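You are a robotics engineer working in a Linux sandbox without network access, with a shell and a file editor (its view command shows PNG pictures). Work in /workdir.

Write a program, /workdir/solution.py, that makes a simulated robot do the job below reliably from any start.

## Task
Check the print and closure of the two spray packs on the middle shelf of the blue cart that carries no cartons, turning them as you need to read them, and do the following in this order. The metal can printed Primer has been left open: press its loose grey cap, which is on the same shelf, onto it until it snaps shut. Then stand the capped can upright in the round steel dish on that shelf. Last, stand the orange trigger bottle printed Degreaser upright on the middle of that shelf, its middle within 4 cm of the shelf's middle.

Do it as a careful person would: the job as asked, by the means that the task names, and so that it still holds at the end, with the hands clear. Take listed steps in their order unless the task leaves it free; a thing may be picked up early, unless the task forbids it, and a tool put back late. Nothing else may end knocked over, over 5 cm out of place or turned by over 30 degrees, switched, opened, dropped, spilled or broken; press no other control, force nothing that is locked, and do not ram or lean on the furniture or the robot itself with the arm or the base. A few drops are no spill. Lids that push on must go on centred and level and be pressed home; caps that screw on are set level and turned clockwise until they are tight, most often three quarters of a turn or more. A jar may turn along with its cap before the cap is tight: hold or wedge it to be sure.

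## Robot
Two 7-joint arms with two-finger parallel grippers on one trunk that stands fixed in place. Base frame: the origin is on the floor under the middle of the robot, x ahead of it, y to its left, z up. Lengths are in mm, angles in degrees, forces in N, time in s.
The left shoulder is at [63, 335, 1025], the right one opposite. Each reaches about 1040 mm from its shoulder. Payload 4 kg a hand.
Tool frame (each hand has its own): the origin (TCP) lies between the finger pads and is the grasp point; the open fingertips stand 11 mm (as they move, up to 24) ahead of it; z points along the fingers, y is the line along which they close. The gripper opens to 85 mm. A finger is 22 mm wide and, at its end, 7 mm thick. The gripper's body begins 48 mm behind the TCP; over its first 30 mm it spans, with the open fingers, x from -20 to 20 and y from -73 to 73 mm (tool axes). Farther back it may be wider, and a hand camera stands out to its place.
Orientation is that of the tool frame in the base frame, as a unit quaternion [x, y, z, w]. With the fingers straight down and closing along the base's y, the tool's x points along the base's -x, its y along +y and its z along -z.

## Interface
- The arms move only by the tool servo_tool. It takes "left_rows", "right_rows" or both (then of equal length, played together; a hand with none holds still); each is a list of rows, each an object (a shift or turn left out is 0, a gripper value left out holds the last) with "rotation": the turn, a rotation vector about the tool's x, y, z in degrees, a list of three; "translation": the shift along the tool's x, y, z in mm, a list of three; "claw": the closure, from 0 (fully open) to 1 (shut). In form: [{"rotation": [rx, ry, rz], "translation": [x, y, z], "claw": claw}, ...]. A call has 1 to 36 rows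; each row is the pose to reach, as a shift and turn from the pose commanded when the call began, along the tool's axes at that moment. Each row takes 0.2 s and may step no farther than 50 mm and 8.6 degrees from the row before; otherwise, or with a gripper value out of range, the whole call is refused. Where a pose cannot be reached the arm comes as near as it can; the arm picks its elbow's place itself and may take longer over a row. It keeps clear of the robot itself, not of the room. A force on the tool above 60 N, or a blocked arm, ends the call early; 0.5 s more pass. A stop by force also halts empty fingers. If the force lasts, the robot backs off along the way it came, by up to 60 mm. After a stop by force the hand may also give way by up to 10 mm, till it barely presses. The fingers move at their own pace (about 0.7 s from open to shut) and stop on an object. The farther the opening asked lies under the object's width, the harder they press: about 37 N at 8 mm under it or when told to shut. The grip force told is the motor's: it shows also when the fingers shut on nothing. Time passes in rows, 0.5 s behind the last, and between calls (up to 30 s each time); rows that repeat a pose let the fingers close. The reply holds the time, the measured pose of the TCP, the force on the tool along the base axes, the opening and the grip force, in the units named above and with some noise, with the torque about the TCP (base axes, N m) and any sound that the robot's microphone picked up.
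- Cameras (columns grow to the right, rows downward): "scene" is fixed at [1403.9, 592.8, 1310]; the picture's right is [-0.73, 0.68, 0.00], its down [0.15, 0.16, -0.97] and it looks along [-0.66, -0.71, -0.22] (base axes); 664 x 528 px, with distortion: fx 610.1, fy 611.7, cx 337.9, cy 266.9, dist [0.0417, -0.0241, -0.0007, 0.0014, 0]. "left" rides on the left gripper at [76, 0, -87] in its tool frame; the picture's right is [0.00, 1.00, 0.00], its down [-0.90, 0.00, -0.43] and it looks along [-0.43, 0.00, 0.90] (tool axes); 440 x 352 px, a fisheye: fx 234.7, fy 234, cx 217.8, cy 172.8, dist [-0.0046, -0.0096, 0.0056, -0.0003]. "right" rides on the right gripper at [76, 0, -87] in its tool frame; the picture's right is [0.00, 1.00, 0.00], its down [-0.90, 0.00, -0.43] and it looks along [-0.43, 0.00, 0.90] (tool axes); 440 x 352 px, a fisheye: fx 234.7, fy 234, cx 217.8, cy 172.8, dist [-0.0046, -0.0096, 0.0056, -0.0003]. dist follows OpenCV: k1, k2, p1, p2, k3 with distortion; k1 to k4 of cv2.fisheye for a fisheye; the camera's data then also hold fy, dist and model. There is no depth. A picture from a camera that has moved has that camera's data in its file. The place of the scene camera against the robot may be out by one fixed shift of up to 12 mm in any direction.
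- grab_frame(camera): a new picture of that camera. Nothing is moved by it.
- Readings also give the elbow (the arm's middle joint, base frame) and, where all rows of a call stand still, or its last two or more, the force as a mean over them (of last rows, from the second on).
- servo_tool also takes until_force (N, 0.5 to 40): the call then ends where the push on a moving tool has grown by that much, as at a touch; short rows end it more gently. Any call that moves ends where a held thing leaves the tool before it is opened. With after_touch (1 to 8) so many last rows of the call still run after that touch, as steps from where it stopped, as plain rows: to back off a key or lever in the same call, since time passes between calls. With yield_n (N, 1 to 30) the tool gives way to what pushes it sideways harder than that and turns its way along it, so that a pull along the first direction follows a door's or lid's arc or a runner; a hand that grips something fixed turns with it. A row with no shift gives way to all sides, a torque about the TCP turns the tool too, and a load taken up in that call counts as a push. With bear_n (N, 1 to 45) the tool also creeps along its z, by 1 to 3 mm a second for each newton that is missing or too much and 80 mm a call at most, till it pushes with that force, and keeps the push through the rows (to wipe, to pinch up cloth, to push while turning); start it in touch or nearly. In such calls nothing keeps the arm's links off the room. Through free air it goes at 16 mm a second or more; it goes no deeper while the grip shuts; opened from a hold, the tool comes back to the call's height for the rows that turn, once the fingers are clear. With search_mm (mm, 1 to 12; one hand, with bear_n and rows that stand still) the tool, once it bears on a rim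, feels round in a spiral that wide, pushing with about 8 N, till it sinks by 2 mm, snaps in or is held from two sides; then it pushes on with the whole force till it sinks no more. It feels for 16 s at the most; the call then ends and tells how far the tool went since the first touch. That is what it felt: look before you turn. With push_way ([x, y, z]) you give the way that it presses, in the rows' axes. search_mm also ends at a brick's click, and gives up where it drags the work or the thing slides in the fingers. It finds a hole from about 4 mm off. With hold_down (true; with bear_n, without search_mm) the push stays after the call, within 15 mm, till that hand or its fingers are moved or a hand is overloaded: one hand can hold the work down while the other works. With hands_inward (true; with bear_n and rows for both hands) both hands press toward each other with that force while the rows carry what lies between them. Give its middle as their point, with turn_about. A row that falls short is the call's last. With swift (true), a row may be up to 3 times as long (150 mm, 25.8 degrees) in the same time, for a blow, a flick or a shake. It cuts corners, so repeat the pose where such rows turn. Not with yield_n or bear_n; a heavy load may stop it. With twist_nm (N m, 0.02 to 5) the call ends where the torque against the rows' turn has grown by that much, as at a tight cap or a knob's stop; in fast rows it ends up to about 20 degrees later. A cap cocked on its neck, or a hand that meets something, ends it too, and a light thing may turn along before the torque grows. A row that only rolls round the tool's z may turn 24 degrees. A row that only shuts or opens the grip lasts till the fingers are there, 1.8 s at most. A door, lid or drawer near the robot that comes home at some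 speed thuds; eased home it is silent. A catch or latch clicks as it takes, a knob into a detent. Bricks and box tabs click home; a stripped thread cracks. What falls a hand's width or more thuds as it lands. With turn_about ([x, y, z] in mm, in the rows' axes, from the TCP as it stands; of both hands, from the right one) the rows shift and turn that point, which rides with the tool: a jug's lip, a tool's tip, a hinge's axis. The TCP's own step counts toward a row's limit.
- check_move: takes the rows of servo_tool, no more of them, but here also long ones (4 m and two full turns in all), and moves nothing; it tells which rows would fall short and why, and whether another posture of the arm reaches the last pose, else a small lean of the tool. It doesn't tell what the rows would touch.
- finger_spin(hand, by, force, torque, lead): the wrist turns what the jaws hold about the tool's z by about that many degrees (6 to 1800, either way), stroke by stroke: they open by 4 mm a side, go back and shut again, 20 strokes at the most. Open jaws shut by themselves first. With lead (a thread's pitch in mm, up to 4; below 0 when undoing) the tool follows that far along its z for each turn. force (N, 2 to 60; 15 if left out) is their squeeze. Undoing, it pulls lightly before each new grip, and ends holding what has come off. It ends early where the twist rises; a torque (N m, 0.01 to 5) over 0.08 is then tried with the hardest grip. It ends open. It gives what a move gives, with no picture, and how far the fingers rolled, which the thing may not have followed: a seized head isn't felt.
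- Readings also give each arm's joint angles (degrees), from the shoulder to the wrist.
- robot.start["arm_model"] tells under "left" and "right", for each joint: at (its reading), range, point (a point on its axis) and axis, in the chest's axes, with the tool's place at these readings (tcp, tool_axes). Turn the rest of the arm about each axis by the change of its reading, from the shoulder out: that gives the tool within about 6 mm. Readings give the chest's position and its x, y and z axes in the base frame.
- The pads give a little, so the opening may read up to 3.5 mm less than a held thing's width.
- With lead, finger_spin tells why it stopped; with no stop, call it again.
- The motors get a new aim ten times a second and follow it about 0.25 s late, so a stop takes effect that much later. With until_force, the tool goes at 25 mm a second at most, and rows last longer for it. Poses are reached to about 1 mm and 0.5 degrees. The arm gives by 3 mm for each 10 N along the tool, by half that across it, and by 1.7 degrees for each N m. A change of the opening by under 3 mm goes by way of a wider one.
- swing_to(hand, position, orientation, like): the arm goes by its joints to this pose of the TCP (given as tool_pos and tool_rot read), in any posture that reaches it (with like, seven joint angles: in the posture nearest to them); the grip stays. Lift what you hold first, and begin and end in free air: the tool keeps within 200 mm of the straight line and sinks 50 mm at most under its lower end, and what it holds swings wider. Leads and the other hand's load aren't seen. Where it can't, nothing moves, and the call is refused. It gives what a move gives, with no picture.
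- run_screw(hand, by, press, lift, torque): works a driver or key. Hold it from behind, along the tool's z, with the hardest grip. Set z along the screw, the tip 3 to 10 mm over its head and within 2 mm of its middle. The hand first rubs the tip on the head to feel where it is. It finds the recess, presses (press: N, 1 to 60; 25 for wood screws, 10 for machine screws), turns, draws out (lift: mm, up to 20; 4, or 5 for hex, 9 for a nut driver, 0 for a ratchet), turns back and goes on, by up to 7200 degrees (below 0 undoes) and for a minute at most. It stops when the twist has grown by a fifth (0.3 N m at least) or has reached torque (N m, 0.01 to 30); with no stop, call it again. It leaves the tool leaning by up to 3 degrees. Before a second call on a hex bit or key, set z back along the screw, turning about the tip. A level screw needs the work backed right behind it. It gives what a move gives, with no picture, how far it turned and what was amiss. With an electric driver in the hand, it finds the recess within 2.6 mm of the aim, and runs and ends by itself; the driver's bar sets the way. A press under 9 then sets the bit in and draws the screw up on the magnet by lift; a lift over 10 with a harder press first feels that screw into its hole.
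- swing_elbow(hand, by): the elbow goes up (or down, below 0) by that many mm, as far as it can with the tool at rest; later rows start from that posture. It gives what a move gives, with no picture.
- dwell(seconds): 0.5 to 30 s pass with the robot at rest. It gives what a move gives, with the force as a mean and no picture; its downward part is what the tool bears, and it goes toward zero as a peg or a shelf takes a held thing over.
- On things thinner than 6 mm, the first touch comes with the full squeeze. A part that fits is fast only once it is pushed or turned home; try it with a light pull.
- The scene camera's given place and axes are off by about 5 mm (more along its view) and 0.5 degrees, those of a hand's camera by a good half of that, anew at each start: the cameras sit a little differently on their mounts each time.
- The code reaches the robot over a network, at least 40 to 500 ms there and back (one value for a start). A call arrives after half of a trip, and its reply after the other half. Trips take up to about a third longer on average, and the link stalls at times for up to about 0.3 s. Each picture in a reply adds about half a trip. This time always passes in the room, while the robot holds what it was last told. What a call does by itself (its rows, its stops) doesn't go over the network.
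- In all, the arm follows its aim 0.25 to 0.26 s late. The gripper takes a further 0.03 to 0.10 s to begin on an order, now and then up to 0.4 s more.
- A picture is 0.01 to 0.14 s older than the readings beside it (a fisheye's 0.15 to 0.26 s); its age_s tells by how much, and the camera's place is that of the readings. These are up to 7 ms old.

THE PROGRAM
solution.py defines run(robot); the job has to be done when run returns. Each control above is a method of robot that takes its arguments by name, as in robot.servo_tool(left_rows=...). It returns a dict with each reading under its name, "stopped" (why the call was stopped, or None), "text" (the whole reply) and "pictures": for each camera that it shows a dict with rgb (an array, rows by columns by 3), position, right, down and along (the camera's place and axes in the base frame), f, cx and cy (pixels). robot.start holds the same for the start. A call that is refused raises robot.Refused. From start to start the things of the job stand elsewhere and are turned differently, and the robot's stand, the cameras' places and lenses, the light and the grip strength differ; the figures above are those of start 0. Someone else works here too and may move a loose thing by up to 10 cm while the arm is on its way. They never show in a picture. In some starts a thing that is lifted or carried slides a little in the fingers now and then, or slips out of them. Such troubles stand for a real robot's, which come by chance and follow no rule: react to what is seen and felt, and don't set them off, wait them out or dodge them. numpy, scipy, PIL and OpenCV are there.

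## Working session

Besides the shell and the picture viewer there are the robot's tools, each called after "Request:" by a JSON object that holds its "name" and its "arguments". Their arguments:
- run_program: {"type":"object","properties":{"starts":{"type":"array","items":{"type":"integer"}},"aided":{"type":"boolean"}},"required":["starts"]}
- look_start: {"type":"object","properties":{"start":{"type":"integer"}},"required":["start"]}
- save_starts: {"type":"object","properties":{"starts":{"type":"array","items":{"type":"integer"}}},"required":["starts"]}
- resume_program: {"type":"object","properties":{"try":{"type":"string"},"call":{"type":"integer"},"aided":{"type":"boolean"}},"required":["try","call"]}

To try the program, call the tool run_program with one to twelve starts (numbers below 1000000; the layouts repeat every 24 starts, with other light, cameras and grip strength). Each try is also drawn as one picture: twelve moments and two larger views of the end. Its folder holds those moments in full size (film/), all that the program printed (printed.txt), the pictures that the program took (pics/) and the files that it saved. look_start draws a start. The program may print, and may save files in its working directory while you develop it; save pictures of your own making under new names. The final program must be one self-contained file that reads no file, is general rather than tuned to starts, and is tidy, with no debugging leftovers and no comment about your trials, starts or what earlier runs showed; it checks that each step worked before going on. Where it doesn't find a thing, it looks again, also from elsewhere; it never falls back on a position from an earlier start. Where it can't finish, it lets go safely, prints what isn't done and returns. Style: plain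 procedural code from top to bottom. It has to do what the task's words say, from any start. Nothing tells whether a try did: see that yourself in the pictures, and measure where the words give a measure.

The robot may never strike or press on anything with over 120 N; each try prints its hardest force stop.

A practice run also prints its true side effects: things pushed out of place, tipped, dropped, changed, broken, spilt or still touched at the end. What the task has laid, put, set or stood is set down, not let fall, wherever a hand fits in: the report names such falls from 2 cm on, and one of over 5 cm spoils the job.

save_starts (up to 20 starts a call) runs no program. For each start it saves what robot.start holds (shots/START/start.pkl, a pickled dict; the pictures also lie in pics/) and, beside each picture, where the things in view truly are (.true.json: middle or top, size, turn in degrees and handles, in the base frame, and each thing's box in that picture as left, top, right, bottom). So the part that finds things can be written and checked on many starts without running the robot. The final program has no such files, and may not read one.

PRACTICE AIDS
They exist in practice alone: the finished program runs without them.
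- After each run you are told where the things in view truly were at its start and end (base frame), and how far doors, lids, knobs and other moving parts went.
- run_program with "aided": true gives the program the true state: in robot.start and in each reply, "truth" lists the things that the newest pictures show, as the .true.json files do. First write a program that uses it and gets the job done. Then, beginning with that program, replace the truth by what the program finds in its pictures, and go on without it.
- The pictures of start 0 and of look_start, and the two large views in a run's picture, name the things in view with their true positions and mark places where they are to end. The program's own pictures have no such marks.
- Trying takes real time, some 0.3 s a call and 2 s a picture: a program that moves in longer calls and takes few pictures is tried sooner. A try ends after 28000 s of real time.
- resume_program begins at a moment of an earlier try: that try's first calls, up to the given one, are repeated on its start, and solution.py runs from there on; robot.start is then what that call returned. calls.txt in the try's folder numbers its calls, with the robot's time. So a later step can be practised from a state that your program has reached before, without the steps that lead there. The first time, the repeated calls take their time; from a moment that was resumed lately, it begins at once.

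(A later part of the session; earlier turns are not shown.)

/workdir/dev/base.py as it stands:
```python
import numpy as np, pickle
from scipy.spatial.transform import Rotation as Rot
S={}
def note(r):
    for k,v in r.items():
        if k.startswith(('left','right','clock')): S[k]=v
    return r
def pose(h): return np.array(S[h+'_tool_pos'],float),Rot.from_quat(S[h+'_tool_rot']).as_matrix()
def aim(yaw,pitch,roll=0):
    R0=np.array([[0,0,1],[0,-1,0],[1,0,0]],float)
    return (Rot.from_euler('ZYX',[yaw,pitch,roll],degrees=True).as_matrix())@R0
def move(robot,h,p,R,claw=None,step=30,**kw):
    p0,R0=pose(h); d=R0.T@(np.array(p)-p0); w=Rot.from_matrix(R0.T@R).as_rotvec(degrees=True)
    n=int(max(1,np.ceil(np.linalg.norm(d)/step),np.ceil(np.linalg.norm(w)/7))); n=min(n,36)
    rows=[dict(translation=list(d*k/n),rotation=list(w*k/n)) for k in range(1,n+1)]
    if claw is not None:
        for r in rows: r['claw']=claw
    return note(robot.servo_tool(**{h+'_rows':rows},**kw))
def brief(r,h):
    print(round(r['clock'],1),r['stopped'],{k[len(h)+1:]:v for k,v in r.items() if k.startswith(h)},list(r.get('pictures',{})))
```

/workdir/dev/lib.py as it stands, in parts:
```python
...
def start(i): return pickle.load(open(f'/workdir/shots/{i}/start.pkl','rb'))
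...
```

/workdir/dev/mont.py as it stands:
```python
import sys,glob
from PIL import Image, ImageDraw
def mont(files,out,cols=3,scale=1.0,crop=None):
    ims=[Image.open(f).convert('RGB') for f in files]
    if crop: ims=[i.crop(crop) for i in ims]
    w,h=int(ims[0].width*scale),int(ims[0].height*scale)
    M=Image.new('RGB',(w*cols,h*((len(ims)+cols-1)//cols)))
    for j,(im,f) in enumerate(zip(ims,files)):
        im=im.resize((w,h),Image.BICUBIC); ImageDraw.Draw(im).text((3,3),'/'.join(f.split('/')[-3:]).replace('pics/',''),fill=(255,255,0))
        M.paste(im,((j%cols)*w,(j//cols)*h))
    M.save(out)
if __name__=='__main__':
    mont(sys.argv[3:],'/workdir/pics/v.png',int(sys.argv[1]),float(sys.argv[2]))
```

View /workdir/pics/v.png

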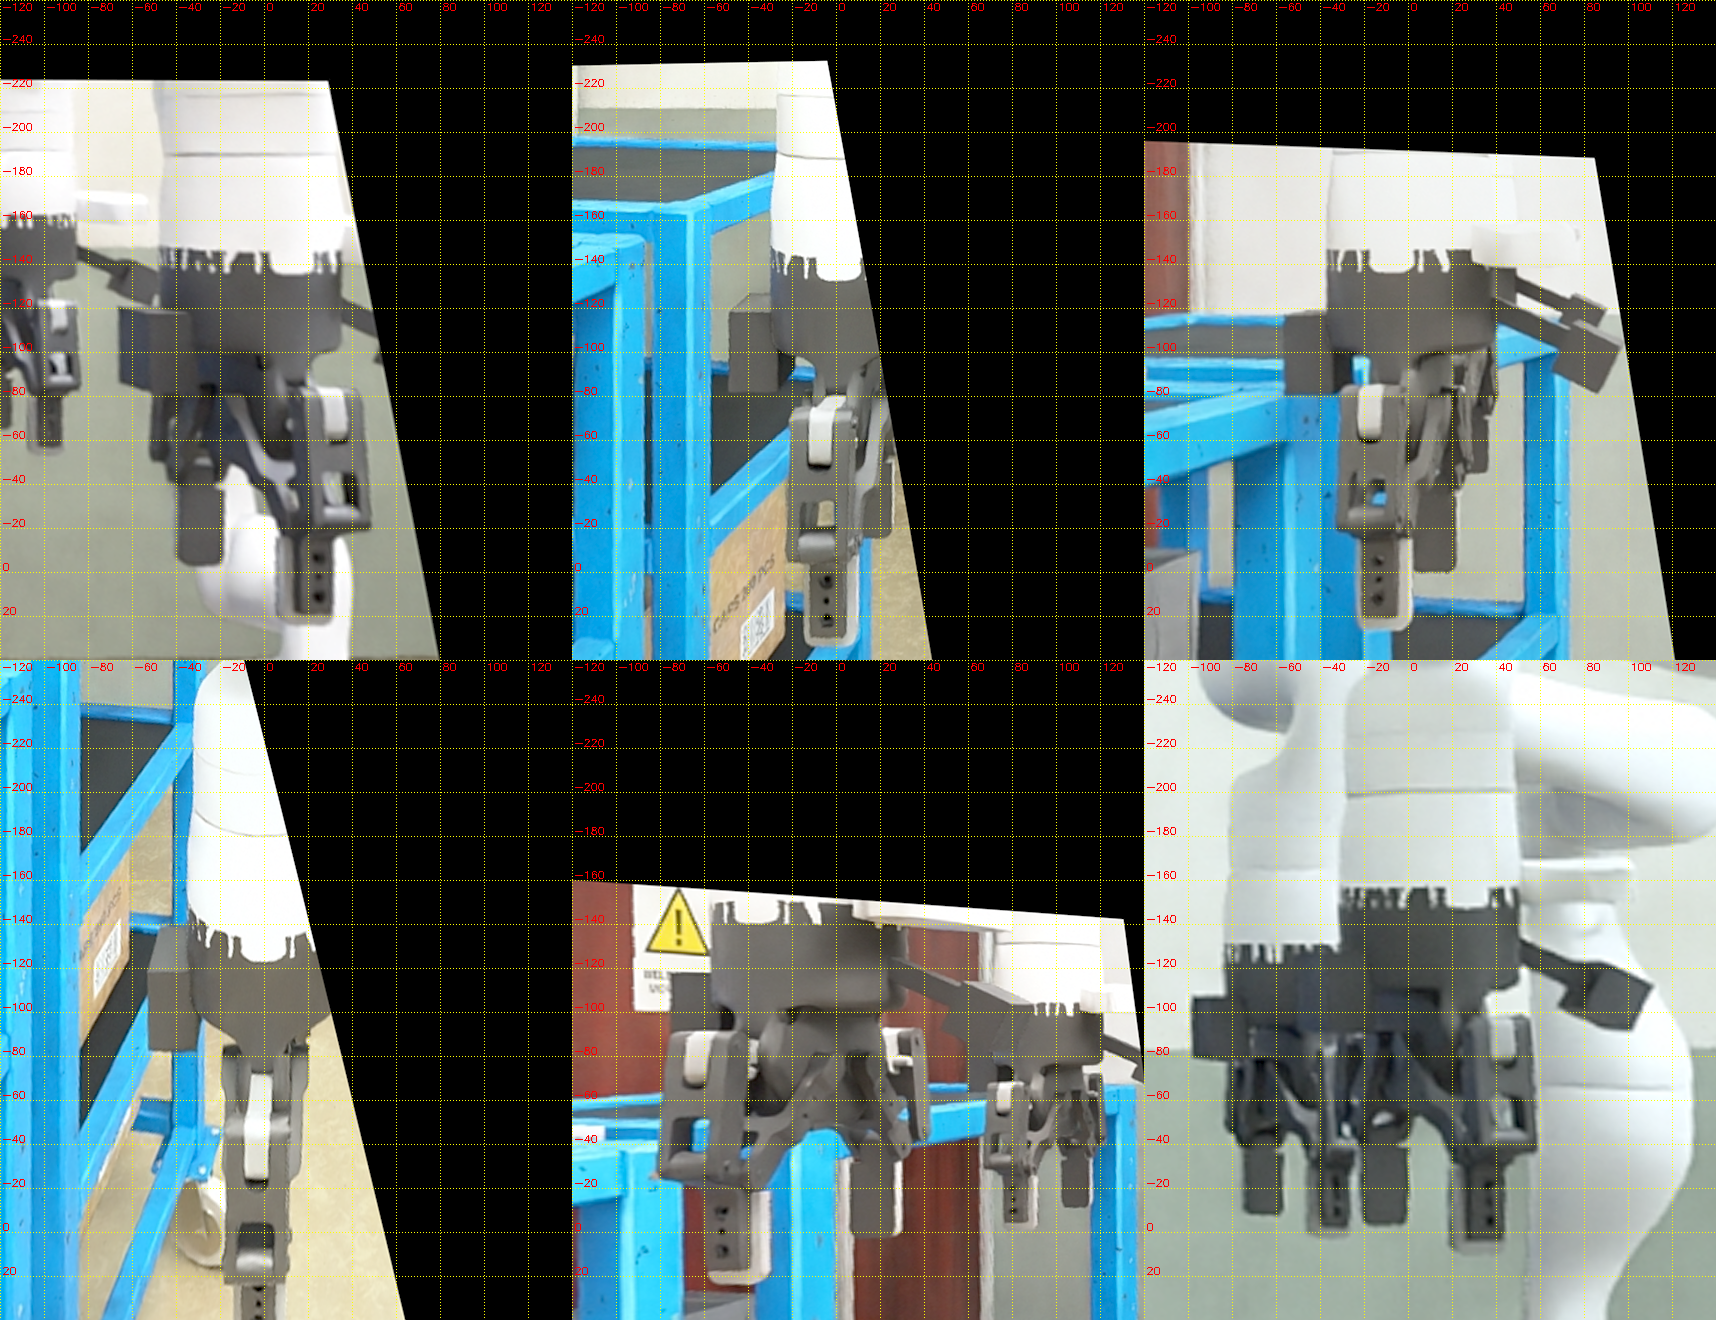

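```bash
cd /workdir/dev; cat >> base.py <<'EOF'
LIM=np.array([175,126,175,145,175,117,175.])
def ik(h,p,R,sw):
    s=1 if h=='left' else -1
    S0=np.array([60,335*s,1025.]); L1,L2,L3=420.8,314.4,309.5
    W=np.array(p)-L3*R[:,2]; d=np.linalg.norm(W-S0); n=(W-S0)/d
    a=(L1**2-L2**2+d*d)/(2*d)
    if a>=L1: return None
    up=np.array([0,0,1.])-n*n[2]; up/=np.linalg.norm(up); side=np.cross(up,n)*s
    E=S0+a*n+np.sqrt(L1**2-a*a)*(np.cos(np.radians(sw))*up+np.sin(np.radians(sw))*side)
    u=(E-S0)/L1; f=(W-E)/L2
    A=np.arctan2(u[1],u[0]); q2=np.arccos(u[2])
    if abs(A)>np.pi/2: A-=np.sign(A)*np.pi; q2=-q2
    M=Rot.from_euler('ZY',[A,q2]).as_matrix(); g=M.T@f
    q3=np.arctan2(g[1],g[0]); q4=np.arccos(g[2]); M=M@Rot.from_euler('ZY',[q3,q4]).as_matrix()
    a5,q6,a7=Rot.from_matrix(M.T@R@np.diag([-1,-1,1.])).as_euler('ZYZ')
    wr=lambda x:(x+np.pi)%(2*np.pi)-np.pi
    a5,q6,a7=wr(a5+np.pi),-q6,wr(a7+np.pi)
    return np.degrees([-s*A,q2,s*q3,q4,s*a5,q6,s*a7]),E
def cartf(c,yaw=-10):
    M=Rot.from_euler('z',yaw,degrees=True).as_matrix(); o=np.array([c[0],c[1],0.])
    return (lambda *X: M@np.array(X,float)+o),(lambda P: M.T@(np.array(P)-o))
def T(tr,n):
    for t in tr:
        if t['name']==n: return np.array(t.get('centre',t.get('top')))
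def say(tag,r,h,C):
    p,R=pose(h)
    print(tag,'t%.0f'%r['clock'],'stop:',r['stopped'],'uvz',C(p).round(1),'pitch %.1f'%np.degrees(-np.arcsin(R[2,2])),'F',r[h+'_force'],'T',r[h+'_wrist_torque'],'open',r[h+'_opening'],r[h+'_grip_force'],'q',np.round(r[h+'_joint angles']),'E',np.round(r[h+'_elbow']),{k:v for k,v in r.items() if not k.startswith(('left_','right_','chest','clock','text','stopped','truth','pictures')) and 'joints allow' not in k})
EOF
cat > e2.py <<'EOF'
def run(robot):
    note(robot.start); h='left'; shots=[]
    W,C=cartf(T(robot.start['truth'],'left blue cart middle shelf'))
    def go(tag,u,v,z,pitch,yaw=0,**kw):
        r=move(robot,h,W(u,v,z),aim(-10+yaw,pitch),**kw); say(tag,r,h,C); return r
    def pic(c=h): shots.append(robot.grab_frame(camera=c))
    R=aim(-10,35); p=W(-330,30,1070); q,E=ik(h,p,R,20); print(q.round(),E.round())
    r=note(robot.swing_to(hand=h,position=list(p),orientation=list(Rot.from_matrix(R).as_quat()),like=list(q))); say('swing',r,h,C); pic()
    go('look',-303,0,1068,35); pic()
    go('look',-303,120,1068,35,-10); pic()
    go('look',-303,-100,1068,35,10); pic()
    go('pre',-300,100,1000,0); pic()
    go('in',-240,100,960,0)
    go('finger on rail',-240,100,895,0,until_force=3,step=4)
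    go('up',-240,100,1060,0)
    go('in',-140,110,1060,0)
    go('camera on top rail',-140,110,1150,0,until_force=3,step=4); pic('scene'); pic('right')
    go('down',-140,110,1060,0)
    go('in',-80,110,1060,0)
    go('camera on ceiling',-80,110,1150,0,until_force=3,step=4); pic('scene')
    go('down',-80,110,1060,0)
    go('out',-240,110,1060,0)
    go('pre',-240,110,1040,25)
    go('in',-175,110,1040,25)
    go('camera on top rail 25',-175,110,1150,25,until_force=3,step=4); pic('scene')
    go('down',-175,110,1040,25)
    go('in',-140,110,1000,0)
    go('box on rail',-140,110,915,0,until_force=3,step=4); pic('scene')
    go('up',-140,110,1000,0)
    go('out',-300,110,1000,0)
    pickle.dump(shots,open('shots.pkl','wb'))
EOF
cat base.py e2.py > ../solution.py
```

```text
(no output)
```

Request:
{"name": "run_program", "arguments": {"starts": [6], "aided": true}}

```text
start 6: the program ran to its end; ended at 60 s after 33 calls; force stops 0; side effects: none; picture: runs/004_start6/film.png
truly, at the start (base frame, mm): spray can middle [787.0, 49.0, 974.0], turned -90.0 degrees; dish top [815.0, -88.0, 899.0], turned -90.0 degrees; degreaser bottle middle [970.0, 174.0, 997.0], turned -90.0 degrees; left blue cart middle shelf top [935.0, 24.0, 885.0], turned -100.0 degrees
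truly, at the end (base frame, mm): spray can middle [787.0, 49.0, 974.0], turned -90.0 degrees; dish top [815.0, -88.0, 899.0], turned -90.0 degrees; degreaser bottle middle [970.0, 174.0, 997.0], turned -90.0 degrees; left blue cart middle shelf top [935.0, 24.0, 885.0], turned -100.0 degrees; lid middle [800.0, 166.0, 911.0], turned -90.0 degrees; degreaser bottle trigger middle [970.0, 205.0, 1065.0], turned to -0.0 degrees (shut 0.0, open 20.0); steel parts dish middle [815.0, -88.0, 906.0], turned -90.0 degrees; left blue cart middle [935.0, 24.0, 702.0], turned -100.0 degrees
truly, parts that move: degreaser bottle trigger turns from 0 (shut) to 20 (open) degrees: -0 at the start, -0 to -0 on the way, -0 at the end
 -29.  88.  -7. -51.  28.] E [ 400.  350. 1274.] {}
camera on ceiling t40 stop: stopped in row 17 (left hand): the force on the tool changed by as much as was asked; the commanded pose now lies on the row's line, as far along as the tool got uvz [ -81.9  112.1 1119.5] pitch -0.1 F [-0.5, -0.4, 0.4] T [0.0, -0.06, -0.03] open 85.2 0.1 q [ -3.  48. -29.  87. -10. -45.  29.] E [ 369.  351. 1308.] {}
down t42 stop: None uvz [ -79.6  108.2 1058.2] pitch -0.0 F [1.5, -0.2, -0.1] T [-0.02, 0.0, 0.07] open 85.2 0.1 q [ -2.  54. -28.  88.  -7. -51.  27.] E [ 398.  345. 1274.] {}
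out t44 stop: None uvz [-239.3  110.6 1061.8] pitch 0.1 F [-0.2, -0.2, -0.7] T [-0.03, -0.03, 0.04] open 85.2 0.0 q [ -6.  43. -31. 121.  -8. -72.  22.] E [ 341.  363. 1335.] {}
pre t45 stop: None uvz [-241.1  108.4 1039.3] pitch 25.2 F [0.6, -0.2, -0.5] T [-0.02, -0.03, -0.02] open 85.2 0.0 q [ -4.  29. -27. 111. -32. -28.  37.] E [ 259.  349. 1400.] {}
in t47 stop: None uvz [-174.7  109.7 1038.5] pitch 25.2 F [-0.3, -0.6, -0.5] T [0.03, -0.06, -0.01] open 85.2 0.0 q [  1.  35. -21.  98. -36. -22.  41.] E [ 299.  330. 1370.] {}
camera on top rail 25 t50 stop: stopped in row 10 (left hand): the force on the tool changed by as much as was asked; the commanded pose now lies on the row's line, as far along as the tool got uvz [-174.4  111.2 1071. ] pitch 25.0 F [-0.5, 0.3, -2.1] T [-0.09, -0.1, -0.03] open 85.2 0.1 q [  2.  31. -18.  96. -42. -17.  46.] E [ 279.  327. 1385.] {}
down t51 stop: None uvz [-175.3  110.5 1041. ] pitch 25.2 F [0.0, 0.2, 0.0] T [0.0, 0.0, 0.0] open 85.2 0.0 q [  0.  35. -22.  98. -37. -22.  43.] E [ 297.  334. 1372.] {}
in t53 stop: None uvz [-141.   110.9  999.5] pitch 0.0 F [-0.9, -0.3, 0.0] T [0.02, -0.04, 0.0] open 85.2 0.1 q [ -4.  57. -28. 102.  -2. -66.  24.] E [ 408.  360. 1259.] {}
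box on rail t57 stop: stopped in row 16 (left hand): the force on the tool changed by as much as was asked; the commanded pose now lies on the row's line, as far along as the tool got uvz [-139.7  109.1  947.9] pitch 0.1 F [-0.6, -0.3, 0.6] T [0.02, 0.0, 0.0] open 85.2 0.1 q [ -2.  63. -26. 100.  -1. -71.  24.] E [ 432.  350. 1220.] {}
up t58 stop: None uvz [-141.   110.6  999.8] pitch -0.2 F [-0.5, -0.5, 0.6] T [0.03, -0.04, 0.01] open 85.2 0.1 q [ -3.  56. -27. 102.  -3. -67.  24.] E [ 409.  352. 1260.] {}
out t60 stop: None uvz [-299.3  111.1 1003.2] pitch -0.1 F [0.1, 0.6, 0.3] T [-0.03, -0.01, 0.0] open 85.2 0.1 q [ -4.  51. -29. 132.  -5. -91.  22.] E [ 382.  359. 1290.] {}
```

```bash
cd /workdir; sed -e 's/(left hand): the force.*tool got//' runs/004_start6/printed.txt | head -14 | cut -c1-260; cd dev; ls ../runs/004_start6/pics/*.png | tr '\n' ' '; python3 mont.py 3 1.3 $(ls ../runs/004_start6/pics/0*_left.png | tail -5) $(ls ../runs/004_start6/pics/0*_right.png | tail -1);  cp ../pics/v.png ../pics/v2.png; python3 mont.py 2 1.2 $(ls ../runs/004_start6/pics/0*_scene.png | tail -4)
```

```text
[-12.  21. -55. 112. -85. -35.  81.] [ 206.  365. 1419.]
swing t11 stop: None uvz [-329.6   30.  1070.2] pitch 34.8 F [-0.6, -0.3, 0.4] T [-0.03, -0.01, 0.01] open 85.2 0.0 q [ -9.  21. -50. 112. -84. -33.  80.] E [ 200.  359. 1417.] {}
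look t12 stop: None uvz [-303.7   -1.3 1068. ] pitch 35.3 F [-0.3, -0.5, 0.0] T [-0.03, -0.03, 0.02] open 85.2 0.1 q [ -4.  26. -50. 105. -86. -38.  84.] E [ 239.  347. 1405.] {}
look t14 stop: None uvz [-304.1  120.2 1068.2] pitch 34.9 F [-0.2, -0.3, -0.6] T [-0.01, 0.01, -0.03] open 85.2 0.1 q [-29.  22. -48. 110. -84.  -6.  99.] E [ 187.  409. 1415.] {}
look t17 stop: None uvz [-299.9  -80.9 1065.3] pitch 35.0 F [0.7, -0.4, -0.2] T [0.01, 0.0, 0.02] open 85.2 0.0 q [ 16.  34. -47.  94. -90. -59.  78.] E [ 283.  273. 1377.] {'left hand out of reach, approached as far as the arm can': 'row 8 (row 8: the arm wou
pre t20 stop: None uvz [-300.1  100.  1006.7] pitch 0.2 F [-0.9, -0.3, -0.7] T [0.02, -0.03, 0.03] open 85.2 0.1 q [ -4.  51. -31. 132.  -6. -91.  24.] E [ 383.  359. 1296.] {}
in t22 stop: None uvz [-241.   102.5  955.2] pitch -0.1 F [1.4, -0.2, 0.2] T [0.03, 0.0, -0.01] open 85.2 0.1 q [ -2.  60. -28. 120.  -2. -88.  24.] E [ 421.  351. 1240.] {}
finger on rail t26 stop: stopped in row 16  uvz [-239.9   98.5  904.9] pitch 0.1 F [-0.1, 0.0, 0.2] T [-0.01, 0.02, 0.0] open 85.2 0.0 q [ -1.  67. -26. 118.   0. -92.  24.] E [ 448.  343. 1192.] {}
up t28 stop: None uvz [-241.9  100.7 1061.3] pitch 0.1 F [-0.6, -0.5, 0.4] T [0.02, 0.0, -0.02] open 85.2 0.1 q [ -6.  44. -33. 121.  -9. -73.  25.] E [ 344.  364. 1333.] {}
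in t29 stop: None uvz [-140.1  108.8 1060.8] pitch -0.1 F [-1.3, -0.2, -0.3] T [-0.01, -0.02, 0.02] open 85.2 0.1 q [ -5.  50. -32. 102.  -7. -60.  27.] E [ 377.  365. 1298.] {}
camera on top rail t33 stop: stopped in row 14  uvz [-139.   110.3 1107.2] pitch -0.4 F [-0.4, 0.2, -1.7] T [0.0, -0.13, 0.0] open 85.2 0.1 q [ -6.  45. -32. 100.  -9. -54.  27.] E [ 350.  362. 1328.] {}
down t35 stop: None uvz [-139.6  110.  1060.6] pitch -0.0 F [-0.4, -0.5, 0.4] T [-0.03, 0.0, 0.02] open 85.2 0.1 q [ -5.  50. -30. 101.  -6. -59.  26.] E [ 377.  363. 1303.] {}
in t36 stop: None uvz [ -78.2  108.6 1058.3] pitch 0.1 F [0.2, -0.4, 0.5] T [0.0, 0.06, 0.04] open 85.2 0.1 q [ -2.  54. -29.  88.  -7. -51.  28.] E [ 400.  350. 1274.] {}
camera on ceiling t40 stop: stopped in row 17  uvz [ -81.9  112.1 1119.5] pitch -0.1 F [-0.5, -0.4, 0.4] T [0.0, -0.06, -0.03] open 85.2 0.1 q [ -3.  48. -29.  87. -10. -45.  29.] E [ 369.  351. 1308.] {}
../runs/004_start6/pics/000_left.png ../runs/004_start6/pics/000_right.png ../runs/004_start6/pics/000_scene.png ../runs/004_start6/pics/003_left.png ../runs/004_start6/pics/005_left.png ../runs/004_start6/pics/007_left.png ../runs/004_start6/pics/010_left.png ../runs/004_start6/pics/012_left.png ../runs/004_start6/pics/020_scene.png ../runs/004_start6/pics/021_right.png ../runs/004_start6/pics/026_scene.png ../runs/004_start6/pics/033_scene.png ../runs/004_start6/pics/038_scene.png 
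```

View /workdir/pics/v.png

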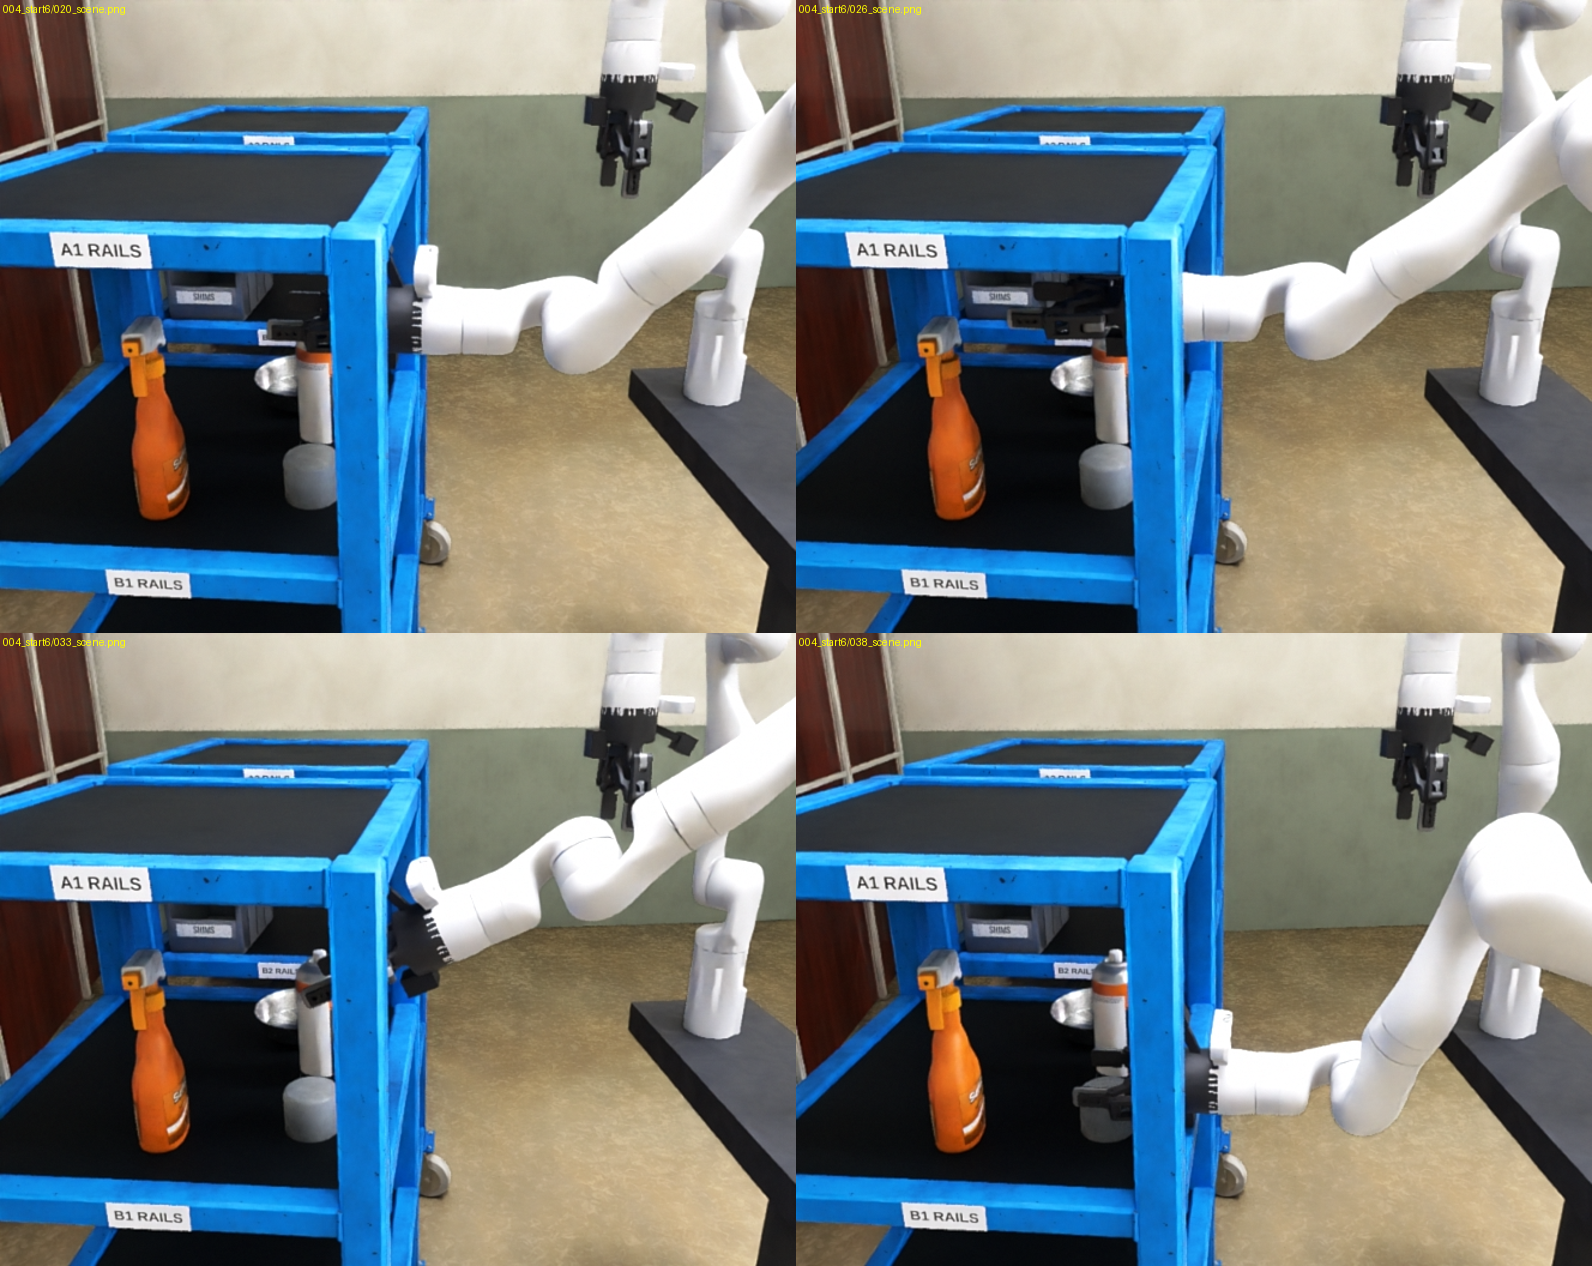

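View /workdir/pics/v2.png

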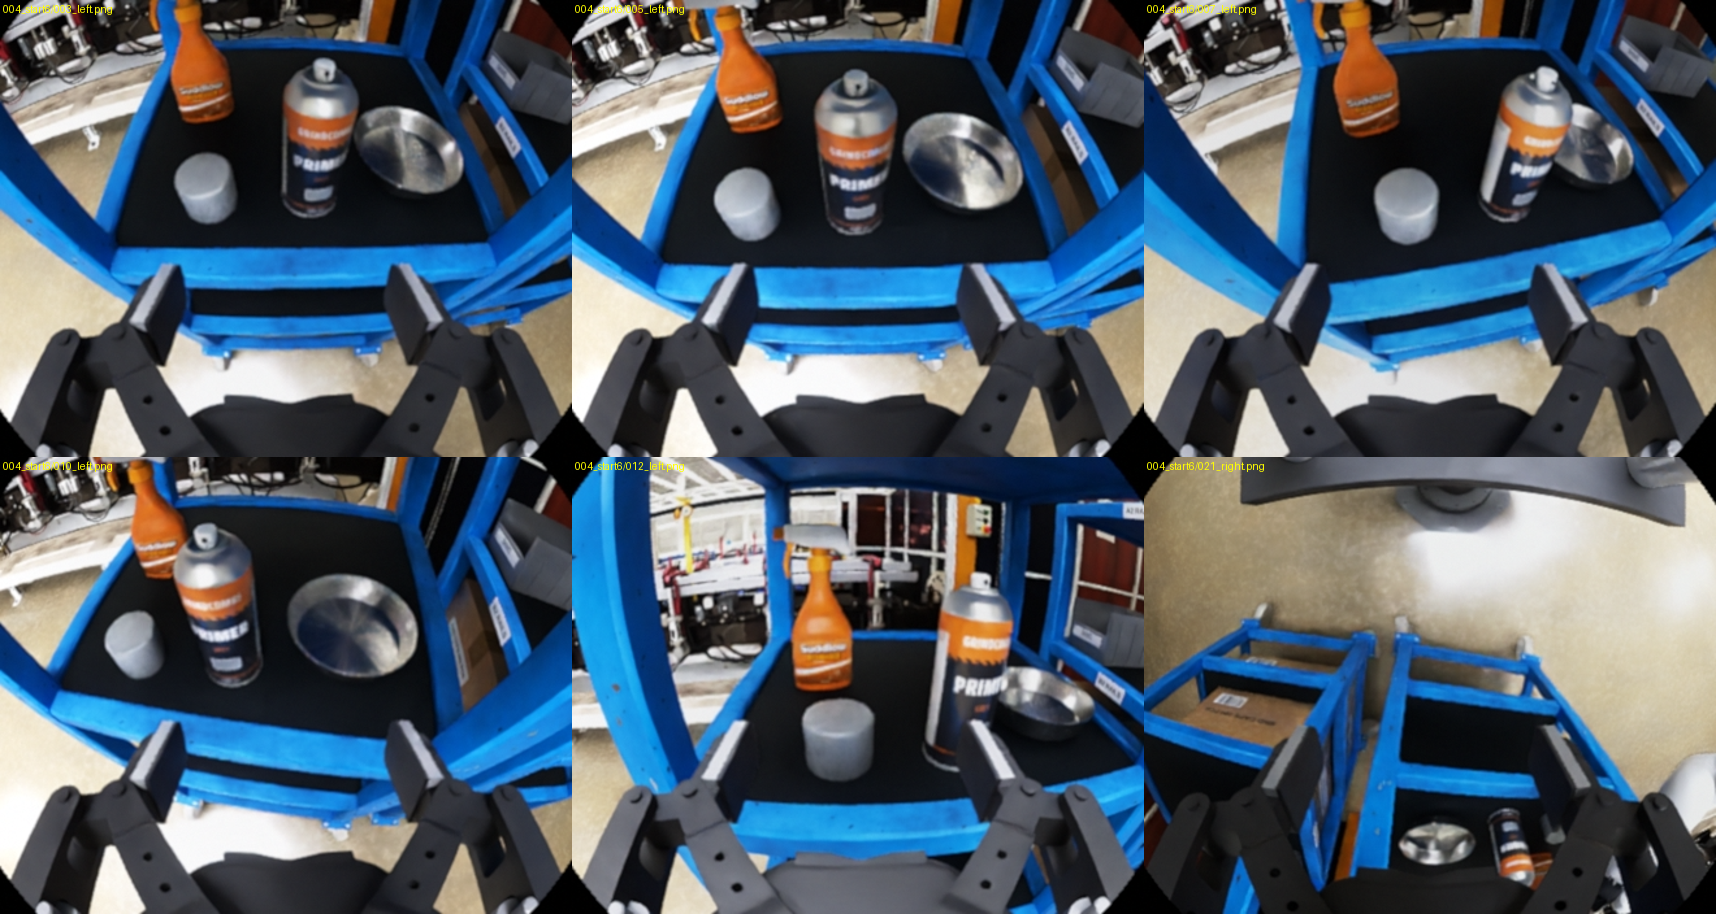

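```bash
cd /workdir/dev
cat >> base.py <<'EOF'
CMD={}
def move(robot,h,p,R,claw=None,step=30,hold=0,**kw):
    p0,R0=CMD.get(h) or pose(h); d=R0.T@(np.array(p)-p0); w=Rot.from_matrix(R0.T@R).as_rotvec(degrees=True)
    n=int(max(1,np.ceil(np.linalg.norm(d)/step),np.ceil(np.linalg.norm(w)/7))); n=min(n,36-hold)
    rows=[dict(translation=list(d*min(k,n)/n),rotation=list(w*min(k,n)/n)) for k in range(1,n+1+hold)]
    if claw is not None:
        for r in rows: r['claw']=claw
    r=note(robot.servo_tool(**{h+'_rows':rows},**kw))
    CMD[h]=None if (r['stopped'] or 'bear_n' in kw or any('out of reach' in k for k in r)) else (np.array(p,float),R)
    if r['stopped']: r['stopped']=r['stopped'].replace('the commanded pose now lies on the row\'s line, as far along as the tool got','')[:200]
    return r
def things(r,C):
    print('    ',[(t['name'],C(t['centre']).round(1).tolist(),t.get('tilt'),t.get('foot_top_z')) for t in r['truth'] if t['name'] in('lid','spray can','degreaser bottle')])
EOF
cat > e3.py <<'EOF'
def run(robot):
    note(robot.start); h='left'; shots=[]
    W,C=cartf(T(robot.start['truth'],'left blue cart middle shelf'))
    def go(tag,u,v,z,pitch,yaw=0,**kw):
        r=move(robot,h,W(u,v,z),aim(-10+yaw,pitch),**kw); say(tag,r,h,C); return r
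    def pic(c=h):
        g=robot.grab_frame(camera=c); shots.append(g); things(g,C); return g
    move(robot,'right',[250,-520,1250],pose('right')[1])
    R=aim(-10,35); p=W(-330,30,1070); q,E=ik(h,p,R,20)
    r=note(robot.swing_to(hand=h,position=list(p),orientation=list(Rot.from_matrix(R).as_quat()),like=list(q))); say('swing',r,h,C); g=pic()
    cu,cv,_=C(T(g['truth'],'lid')); au,av,_=C(T(g['truth'],'spray can'))
    go('pre',cu-70,cv,965,24); pic()
    go('at',cu-3,cv,925,24,step=15); pic()
    go('grip',cu-3,cv,925,24,claw=1); pic()
    go('lift',cu-3,cv,929,24); pic()
    go('front',-185,cv,929,24,step=10)
    go('down',-185,cv,921,24,until_force=2,step=1.5); pic()
    p=C(pose(h)[0])
    go('open',*p,24,claw=0)
    go('level',-187,cv,921,0); pic()
    go('grip',-187,cv,921,0,claw=1); pic()
    go('lift',-187,cv,945,0,step=10); pic()
    go('lift',-190,cv-20,1098,-5,step=20); pic()
    go('over',au-5,av,1104,-5,step=15); pic(); pic('scene')
    go('level',au-5,av,1090,0,step=5); pic(); pic('scene')
    go('touch',au-5,av,1050,0,until_force=3,step=2); pic(); pic('scene')
    for k in range(8):
        p=C(pose(h)[0]) if CMD[h] is None else C(CMD[h][0])
        r=go('press',p[0],p[1],p[2]-1.5,0,hold=3)
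    pic(); pic('scene')
    print(r['text'])
    pickle.dump(shots,open('shots.pkl','wb'))
EOF
cat base.py e3.py > ../solution.py
```

```text
(no output)
```

Request:
{"name": "run_program", "arguments": {"starts": [6], "aided": true}}

```text
start 6: the program ran to its end; ended at 57 s after 42 calls; force stops 0; side effects: primer/cap is still touched; picture: runs/005_start6/film.png
truly, at the start (base frame, mm): spray can middle [787.0, 49.0, 974.0], turned -90.0 degrees; dish top [815.0, -88.0, 899.0], turned -90.0 degrees; degreaser bottle middle [970.0, 174.0, 997.0], turned -90.0 degrees; left blue cart middle shelf top [935.0, 24.0, 885.0], turned -100.0 degrees
truly, at the end (base frame, mm): spray can middle [787.0, 49.0, 974.0], turned -90.0 degrees; degreaser bottle middle [970.0, 174.0, 997.0], turned -90.0 degrees; left blue cart middle shelf top [935.0, 24.0, 885.0], turned -100.0 degrees; lid middle [787.0, 49.0, 1058.0], turned -89.0 degrees; steel parts dish middle [815.0, -88.0, 906.0], turned -90.0 degrees; degreaser bottle trigger middle [970.0, 205.0, 1065.0], turned to -0.0 degrees (shut 0.0, open 20.0); left blue cart middle [935.0, 24.0, 702.0], turned -100.0 degrees
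truly, parts that move: degreaser bottle trigger turns from 0 (shut) to 20 (open) degrees: -0 at the start, -0 to -0 on the way, -0 at the end
 uvz [-153.5   -1.1 1069.2] pitch -0.1 F [-0.1, 0.0, 3.8] T [-0.06, 0.04, 0.0] open 64.0 26.9 q [ -1.  57. -50.  99. -18. -69.  49.] E [ 409.  344. 1258.] {}
press t48 stop: None uvz [-1.5390e+02 -1.0000e+00  1.0691e+03] pitch -0.1 F [-0.1, 0.8, 4.5] T [-0.04, 0.04, 0.01] open 64.0 26.6 q [ -1.  57. -50.  99. -18. -70.  49.] E [ 409.  344. 1258.] {}
press t50 stop: None uvz [-1.540e+02 -9.000e-01  1.069e+03] pitch -0.2 F [0.0, -0.4, 5.3] T [-0.07, 0.05, -0.01] open 64.0 26.7 q [ -1.  57. -50.  99. -18. -70.  49.] E [ 413.  346. 1255.] {}
press t52 stop: None uvz [-1.5410e+02 -9.0000e-01  1.0689e+03] pitch -0.4 F [-0.4, -0.7, 7.8] T [-0.1, 0.06, -0.01] open 64.0 27.1 q [ -1.  57. -50.  99. -18. -70.  49.] E [ 409.  344. 1256.] {}
press t53 stop: None uvz [-1.5400e+02 -1.0000e+00  1.0688e+03] pitch -0.4 F [-0.2, -0.1, 8.1] T [-0.04, 0.1, 0.04] open 64.0 26.8 q [ -1.  57. -50.  99. -18. -70.  49.] E [ 409.  344. 1256.] {}
press t55 stop: None uvz [-154.    -1.1 1068.7] pitch -0.4 F [-0.7, -0.3, 10.0] T [0.0, 0.06, 0.01] open 64.0 26.7 q [ -1.  57. -50.  99. -17. -70.  49.] E [ 410.  345. 1256.] {}
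press t56 stop: None uvz [-153.7   -1.1 1068.7] pitch -0.6 F [-0.7, 0.5, 10.3] T [-0.01, 0.06, -0.02] open 64.0 26.8 q [ -1.  57. -50.  99. -17. -70.  49.] E [ 410.  345. 1256.] {}
     [('spray can', [-150.1, -1.1, 974.0], 0, [885.0, 1063.0]), ('degreaser bottle', [8.4, 153.8, 997.0], 0, [885.0, 1110.0]), ('lid', [-150.1, -1.1, 1058.0], 1, [1032.0, 1085.0])]
     [('spray can', [-150.1, -1.1, 974.0], 0, [885.0, 1063.0]), ('degreaser bottle', [8.4, 153.8, 997.0], 0, [885.0, 1110.0]), ('lid', [-150.1, -1.1, 1058.0], 1, [1032.0, 1085.0])]
clock: 56.2
left_tool_pos: [783.4, 49.6, 1068.7]
left_tool_rot: [0.701, -0.061, 0.708, 0.06]
left_force: [-0.7, 0.5, 10.3]
left_mean force: [-0.63, -0.01, 10.11]
left_wrist_torque: [-0.01, 0.06, -0.02]
left_opening: 64.0
left_grip_force: 26.8
left_joint angles: [-0.9, 57.4, -49.9, 99.1, -17.3, -70.1, 48.6]
left_elbow: [410.5, 344.8, 1255.6]
right_tool_pos: [263.5, -471.5, 1242.0]
right_tool_rot: [0.0, 1.0, 0.0, 0.004]
right_force: [-0.3, 1.0, -0.1]
right_mean force: [-0.14, 0.1, 0.0]
right_wrist_torque: [-0.02, 0.0, 0.01]
right_opening: 85.0
right_grip_force: 0.1
right_joint angles: [64.0, -26.8, 51.2, 77.7, 23.4, 117.3, 175.4]
right_elbow: [-12.4, -498.4, 1404.0]
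left joints allow a turn about the tool's z of: [360.0, -340.0]
chest position: [-0.2, -0.1, 1024.8]
chest axes: [[1.0, 0.0, 0.0003], [0.0, 1.0, 0.0], [-0.0003, 0.0, 1.0]]
```

```bash
cd /workdir; sed -i 's/^S={}/S={}; np.set_printoptions(suppress=True,linewidth=200)/' dev/base.py; sed -e "s/('spray can.*('lid'/lid/" -e 's/ q \[.*E \[[^]]*\]//' runs/005_start6/printed.txt | head -32 | cut -c1-220; cd dev;  python3 mont.py 4 1.1 $(ls ../runs/005_start6/pics/0*_left.png | tail -13 | sed 5d)
```

```text
swing t12 stop: None uvz [-329.8   29.8 1070. ] pitch 34.9 F [-0.4, -0.3, 0.5] T [-0.01, 0.01, 0.03] open 85.2 0.0 {}
     [lid, [-157.6, 116.4, 911.0], 0, [885.0, 936.0])]
pre t14 stop: None uvz [-228.3  115.3  964.4] pitch 24.2 F [-0.1, 0.3, -0.6] T [-0.03, -0.03, -0.01] open 85.2 0.2 {}
     [lid, [-157.6, 116.4, 911.0], 0, [885.0, 936.0])]
at t17 stop: None uvz [-160.4  116.   922.2] pitch 23.9 F [-0.1, 0.0, 0.3] T [0.0, 0.01, 0.0] open 85.2 0.0 {}
     [lid, [-157.6, 116.4, 911.0], 0, [885.0, 936.0])]
grip t19 stop: None uvz [-160.5  116.   922.6] pitch 23.9 F [0.6, 0.1, -0.1] T [0.02, -0.03, 0.03] open 64.9 26.8 {}
     [lid, [-157.6, 116.4, 911.0], 0, [885.0, 936.0])]
lift t20 stop: None uvz [-161.6  116.   926.8] pitch 23.9 F [-0.6, 0.6, 0.5] T [0.04, 0.0, -0.01] open 64.9 26.7 {}
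     [lid, [-158.6, 116.2, 915.0], 0, [889.0, 941.0])]
front t22 stop: None uvz [-186.1  116.7  928.5] pitch 23.9 F [0.6, -0.2, -0.5] T [0.0, 0.01, -0.01] open 64.9 26.6 {}
down t24 stop: stopped in row 6 (left hand): the force on the tool changed by as much as was asked;  uvz [-185.7  115.9  922.5] pitch 23.9 F [1.2, 0.7, 0.7] T [-0.04, 0.01, 0.0] open 64.9 26.7 {}
     [lid, [-182.9, 116.0, 911.0], 0, [885.0, 936.0])]
open t26 stop: None uvz [-185.7  115.9  922.4] pitch 23.9 F [0.1, -0.7, -0.4] T [0.02, -0.02, 0.03] open 85.2 0.2 {}
level t27 stop: None uvz [-185.5  117.2  921.5] pitch 0.4 F [-0.1, -0.2, -0.2] T [0.0, -0.04, 0.02] open 85.2 0.0 {}
     [lid, [-182.9, 116.0, 911.0], 0, [885.0, 936.0])]
grip t29 stop: None uvz [-185.7  116.7  921. ] pitch 0.4 F [-0.2, -0.6, 0.7] T [0.02, -0.01, -0.02] open 64.9 26.3 {}
     [lid, [-182.1, 117.2, 911.0], 0, [885.0, 936.0])]
lift t31 stop: None uvz [-186.   117.5  944.7] pitch 0.4 F [0.4, 0.1, 0.3] T [-0.01, 0.05, -0.01] open 64.9 26.9 {}
     [lid, [-182.1, 117.2, 934.0], 0, [908.0, 960.0])]
lift t34 stop: None uvz [-188.8   95.2 1099.8] pitch -4.5 F [0.5, -0.1, -0.3] T [-0.03, 0.02, -0.03] open 64.9 26.8 {}
     [lid, [-184.4, 95.4, 1090.0], 5, [1061.0, 1118.0])]
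over t36 stop: None uvz [-154.2   -1.4 1102.4] pitch -4.5 F [-0.4, 0.5, -0.5] T [-0.02, -0.03, 0.01] open 64.9 26.6 {}
     [lid, [-150.1, -1.1, 1093.0], 5, [1064.0, 1122.0])]
     [lid, [-150.1, -1.1, 1093.0], 5, [1064.0, 1122.0])]
level t39 stop: None uvz [-1.5400e+02 -1.0000e+00  1.0893e+03] pitch 0.1 F [-1.0, -1.5, -0.8] T [0.0, 0.02, 0.02] open 64.9 26.6 {}
     [lid, [-150.1, -1.1, 1079.0], 0, [1053.0, 1105.0])]
     [lid, [-150.1, -1.1, 1079.0], 0, [1053.0, 1105.0])]
touch t43 stop: stopped in row 13 (left hand): the force on the tool changed by as much as was asked;  uvz [-1.5360e+02 -8.0000e-01  1.0692e+03] pitch 0.1 F [-0.3, 0.4, 0.8] T [-0.02, 0.01, 0.02] open 64.0 26.6 {}
     [lid, [-150.1, -1.1, 1059.0], 0, [1033.0, 1085.0])]
     [lid, [-150.1, -1.1, 1059.0], 0, [1033.0, 1085.0])]
press t45 stop: None uvz [-153.5   -1.1 1069.2] pitch 0.1 F [0.3, -0.4, 2.7] T [-0.06, 0.05, 0.01] open 64.0 26.6 {}
```

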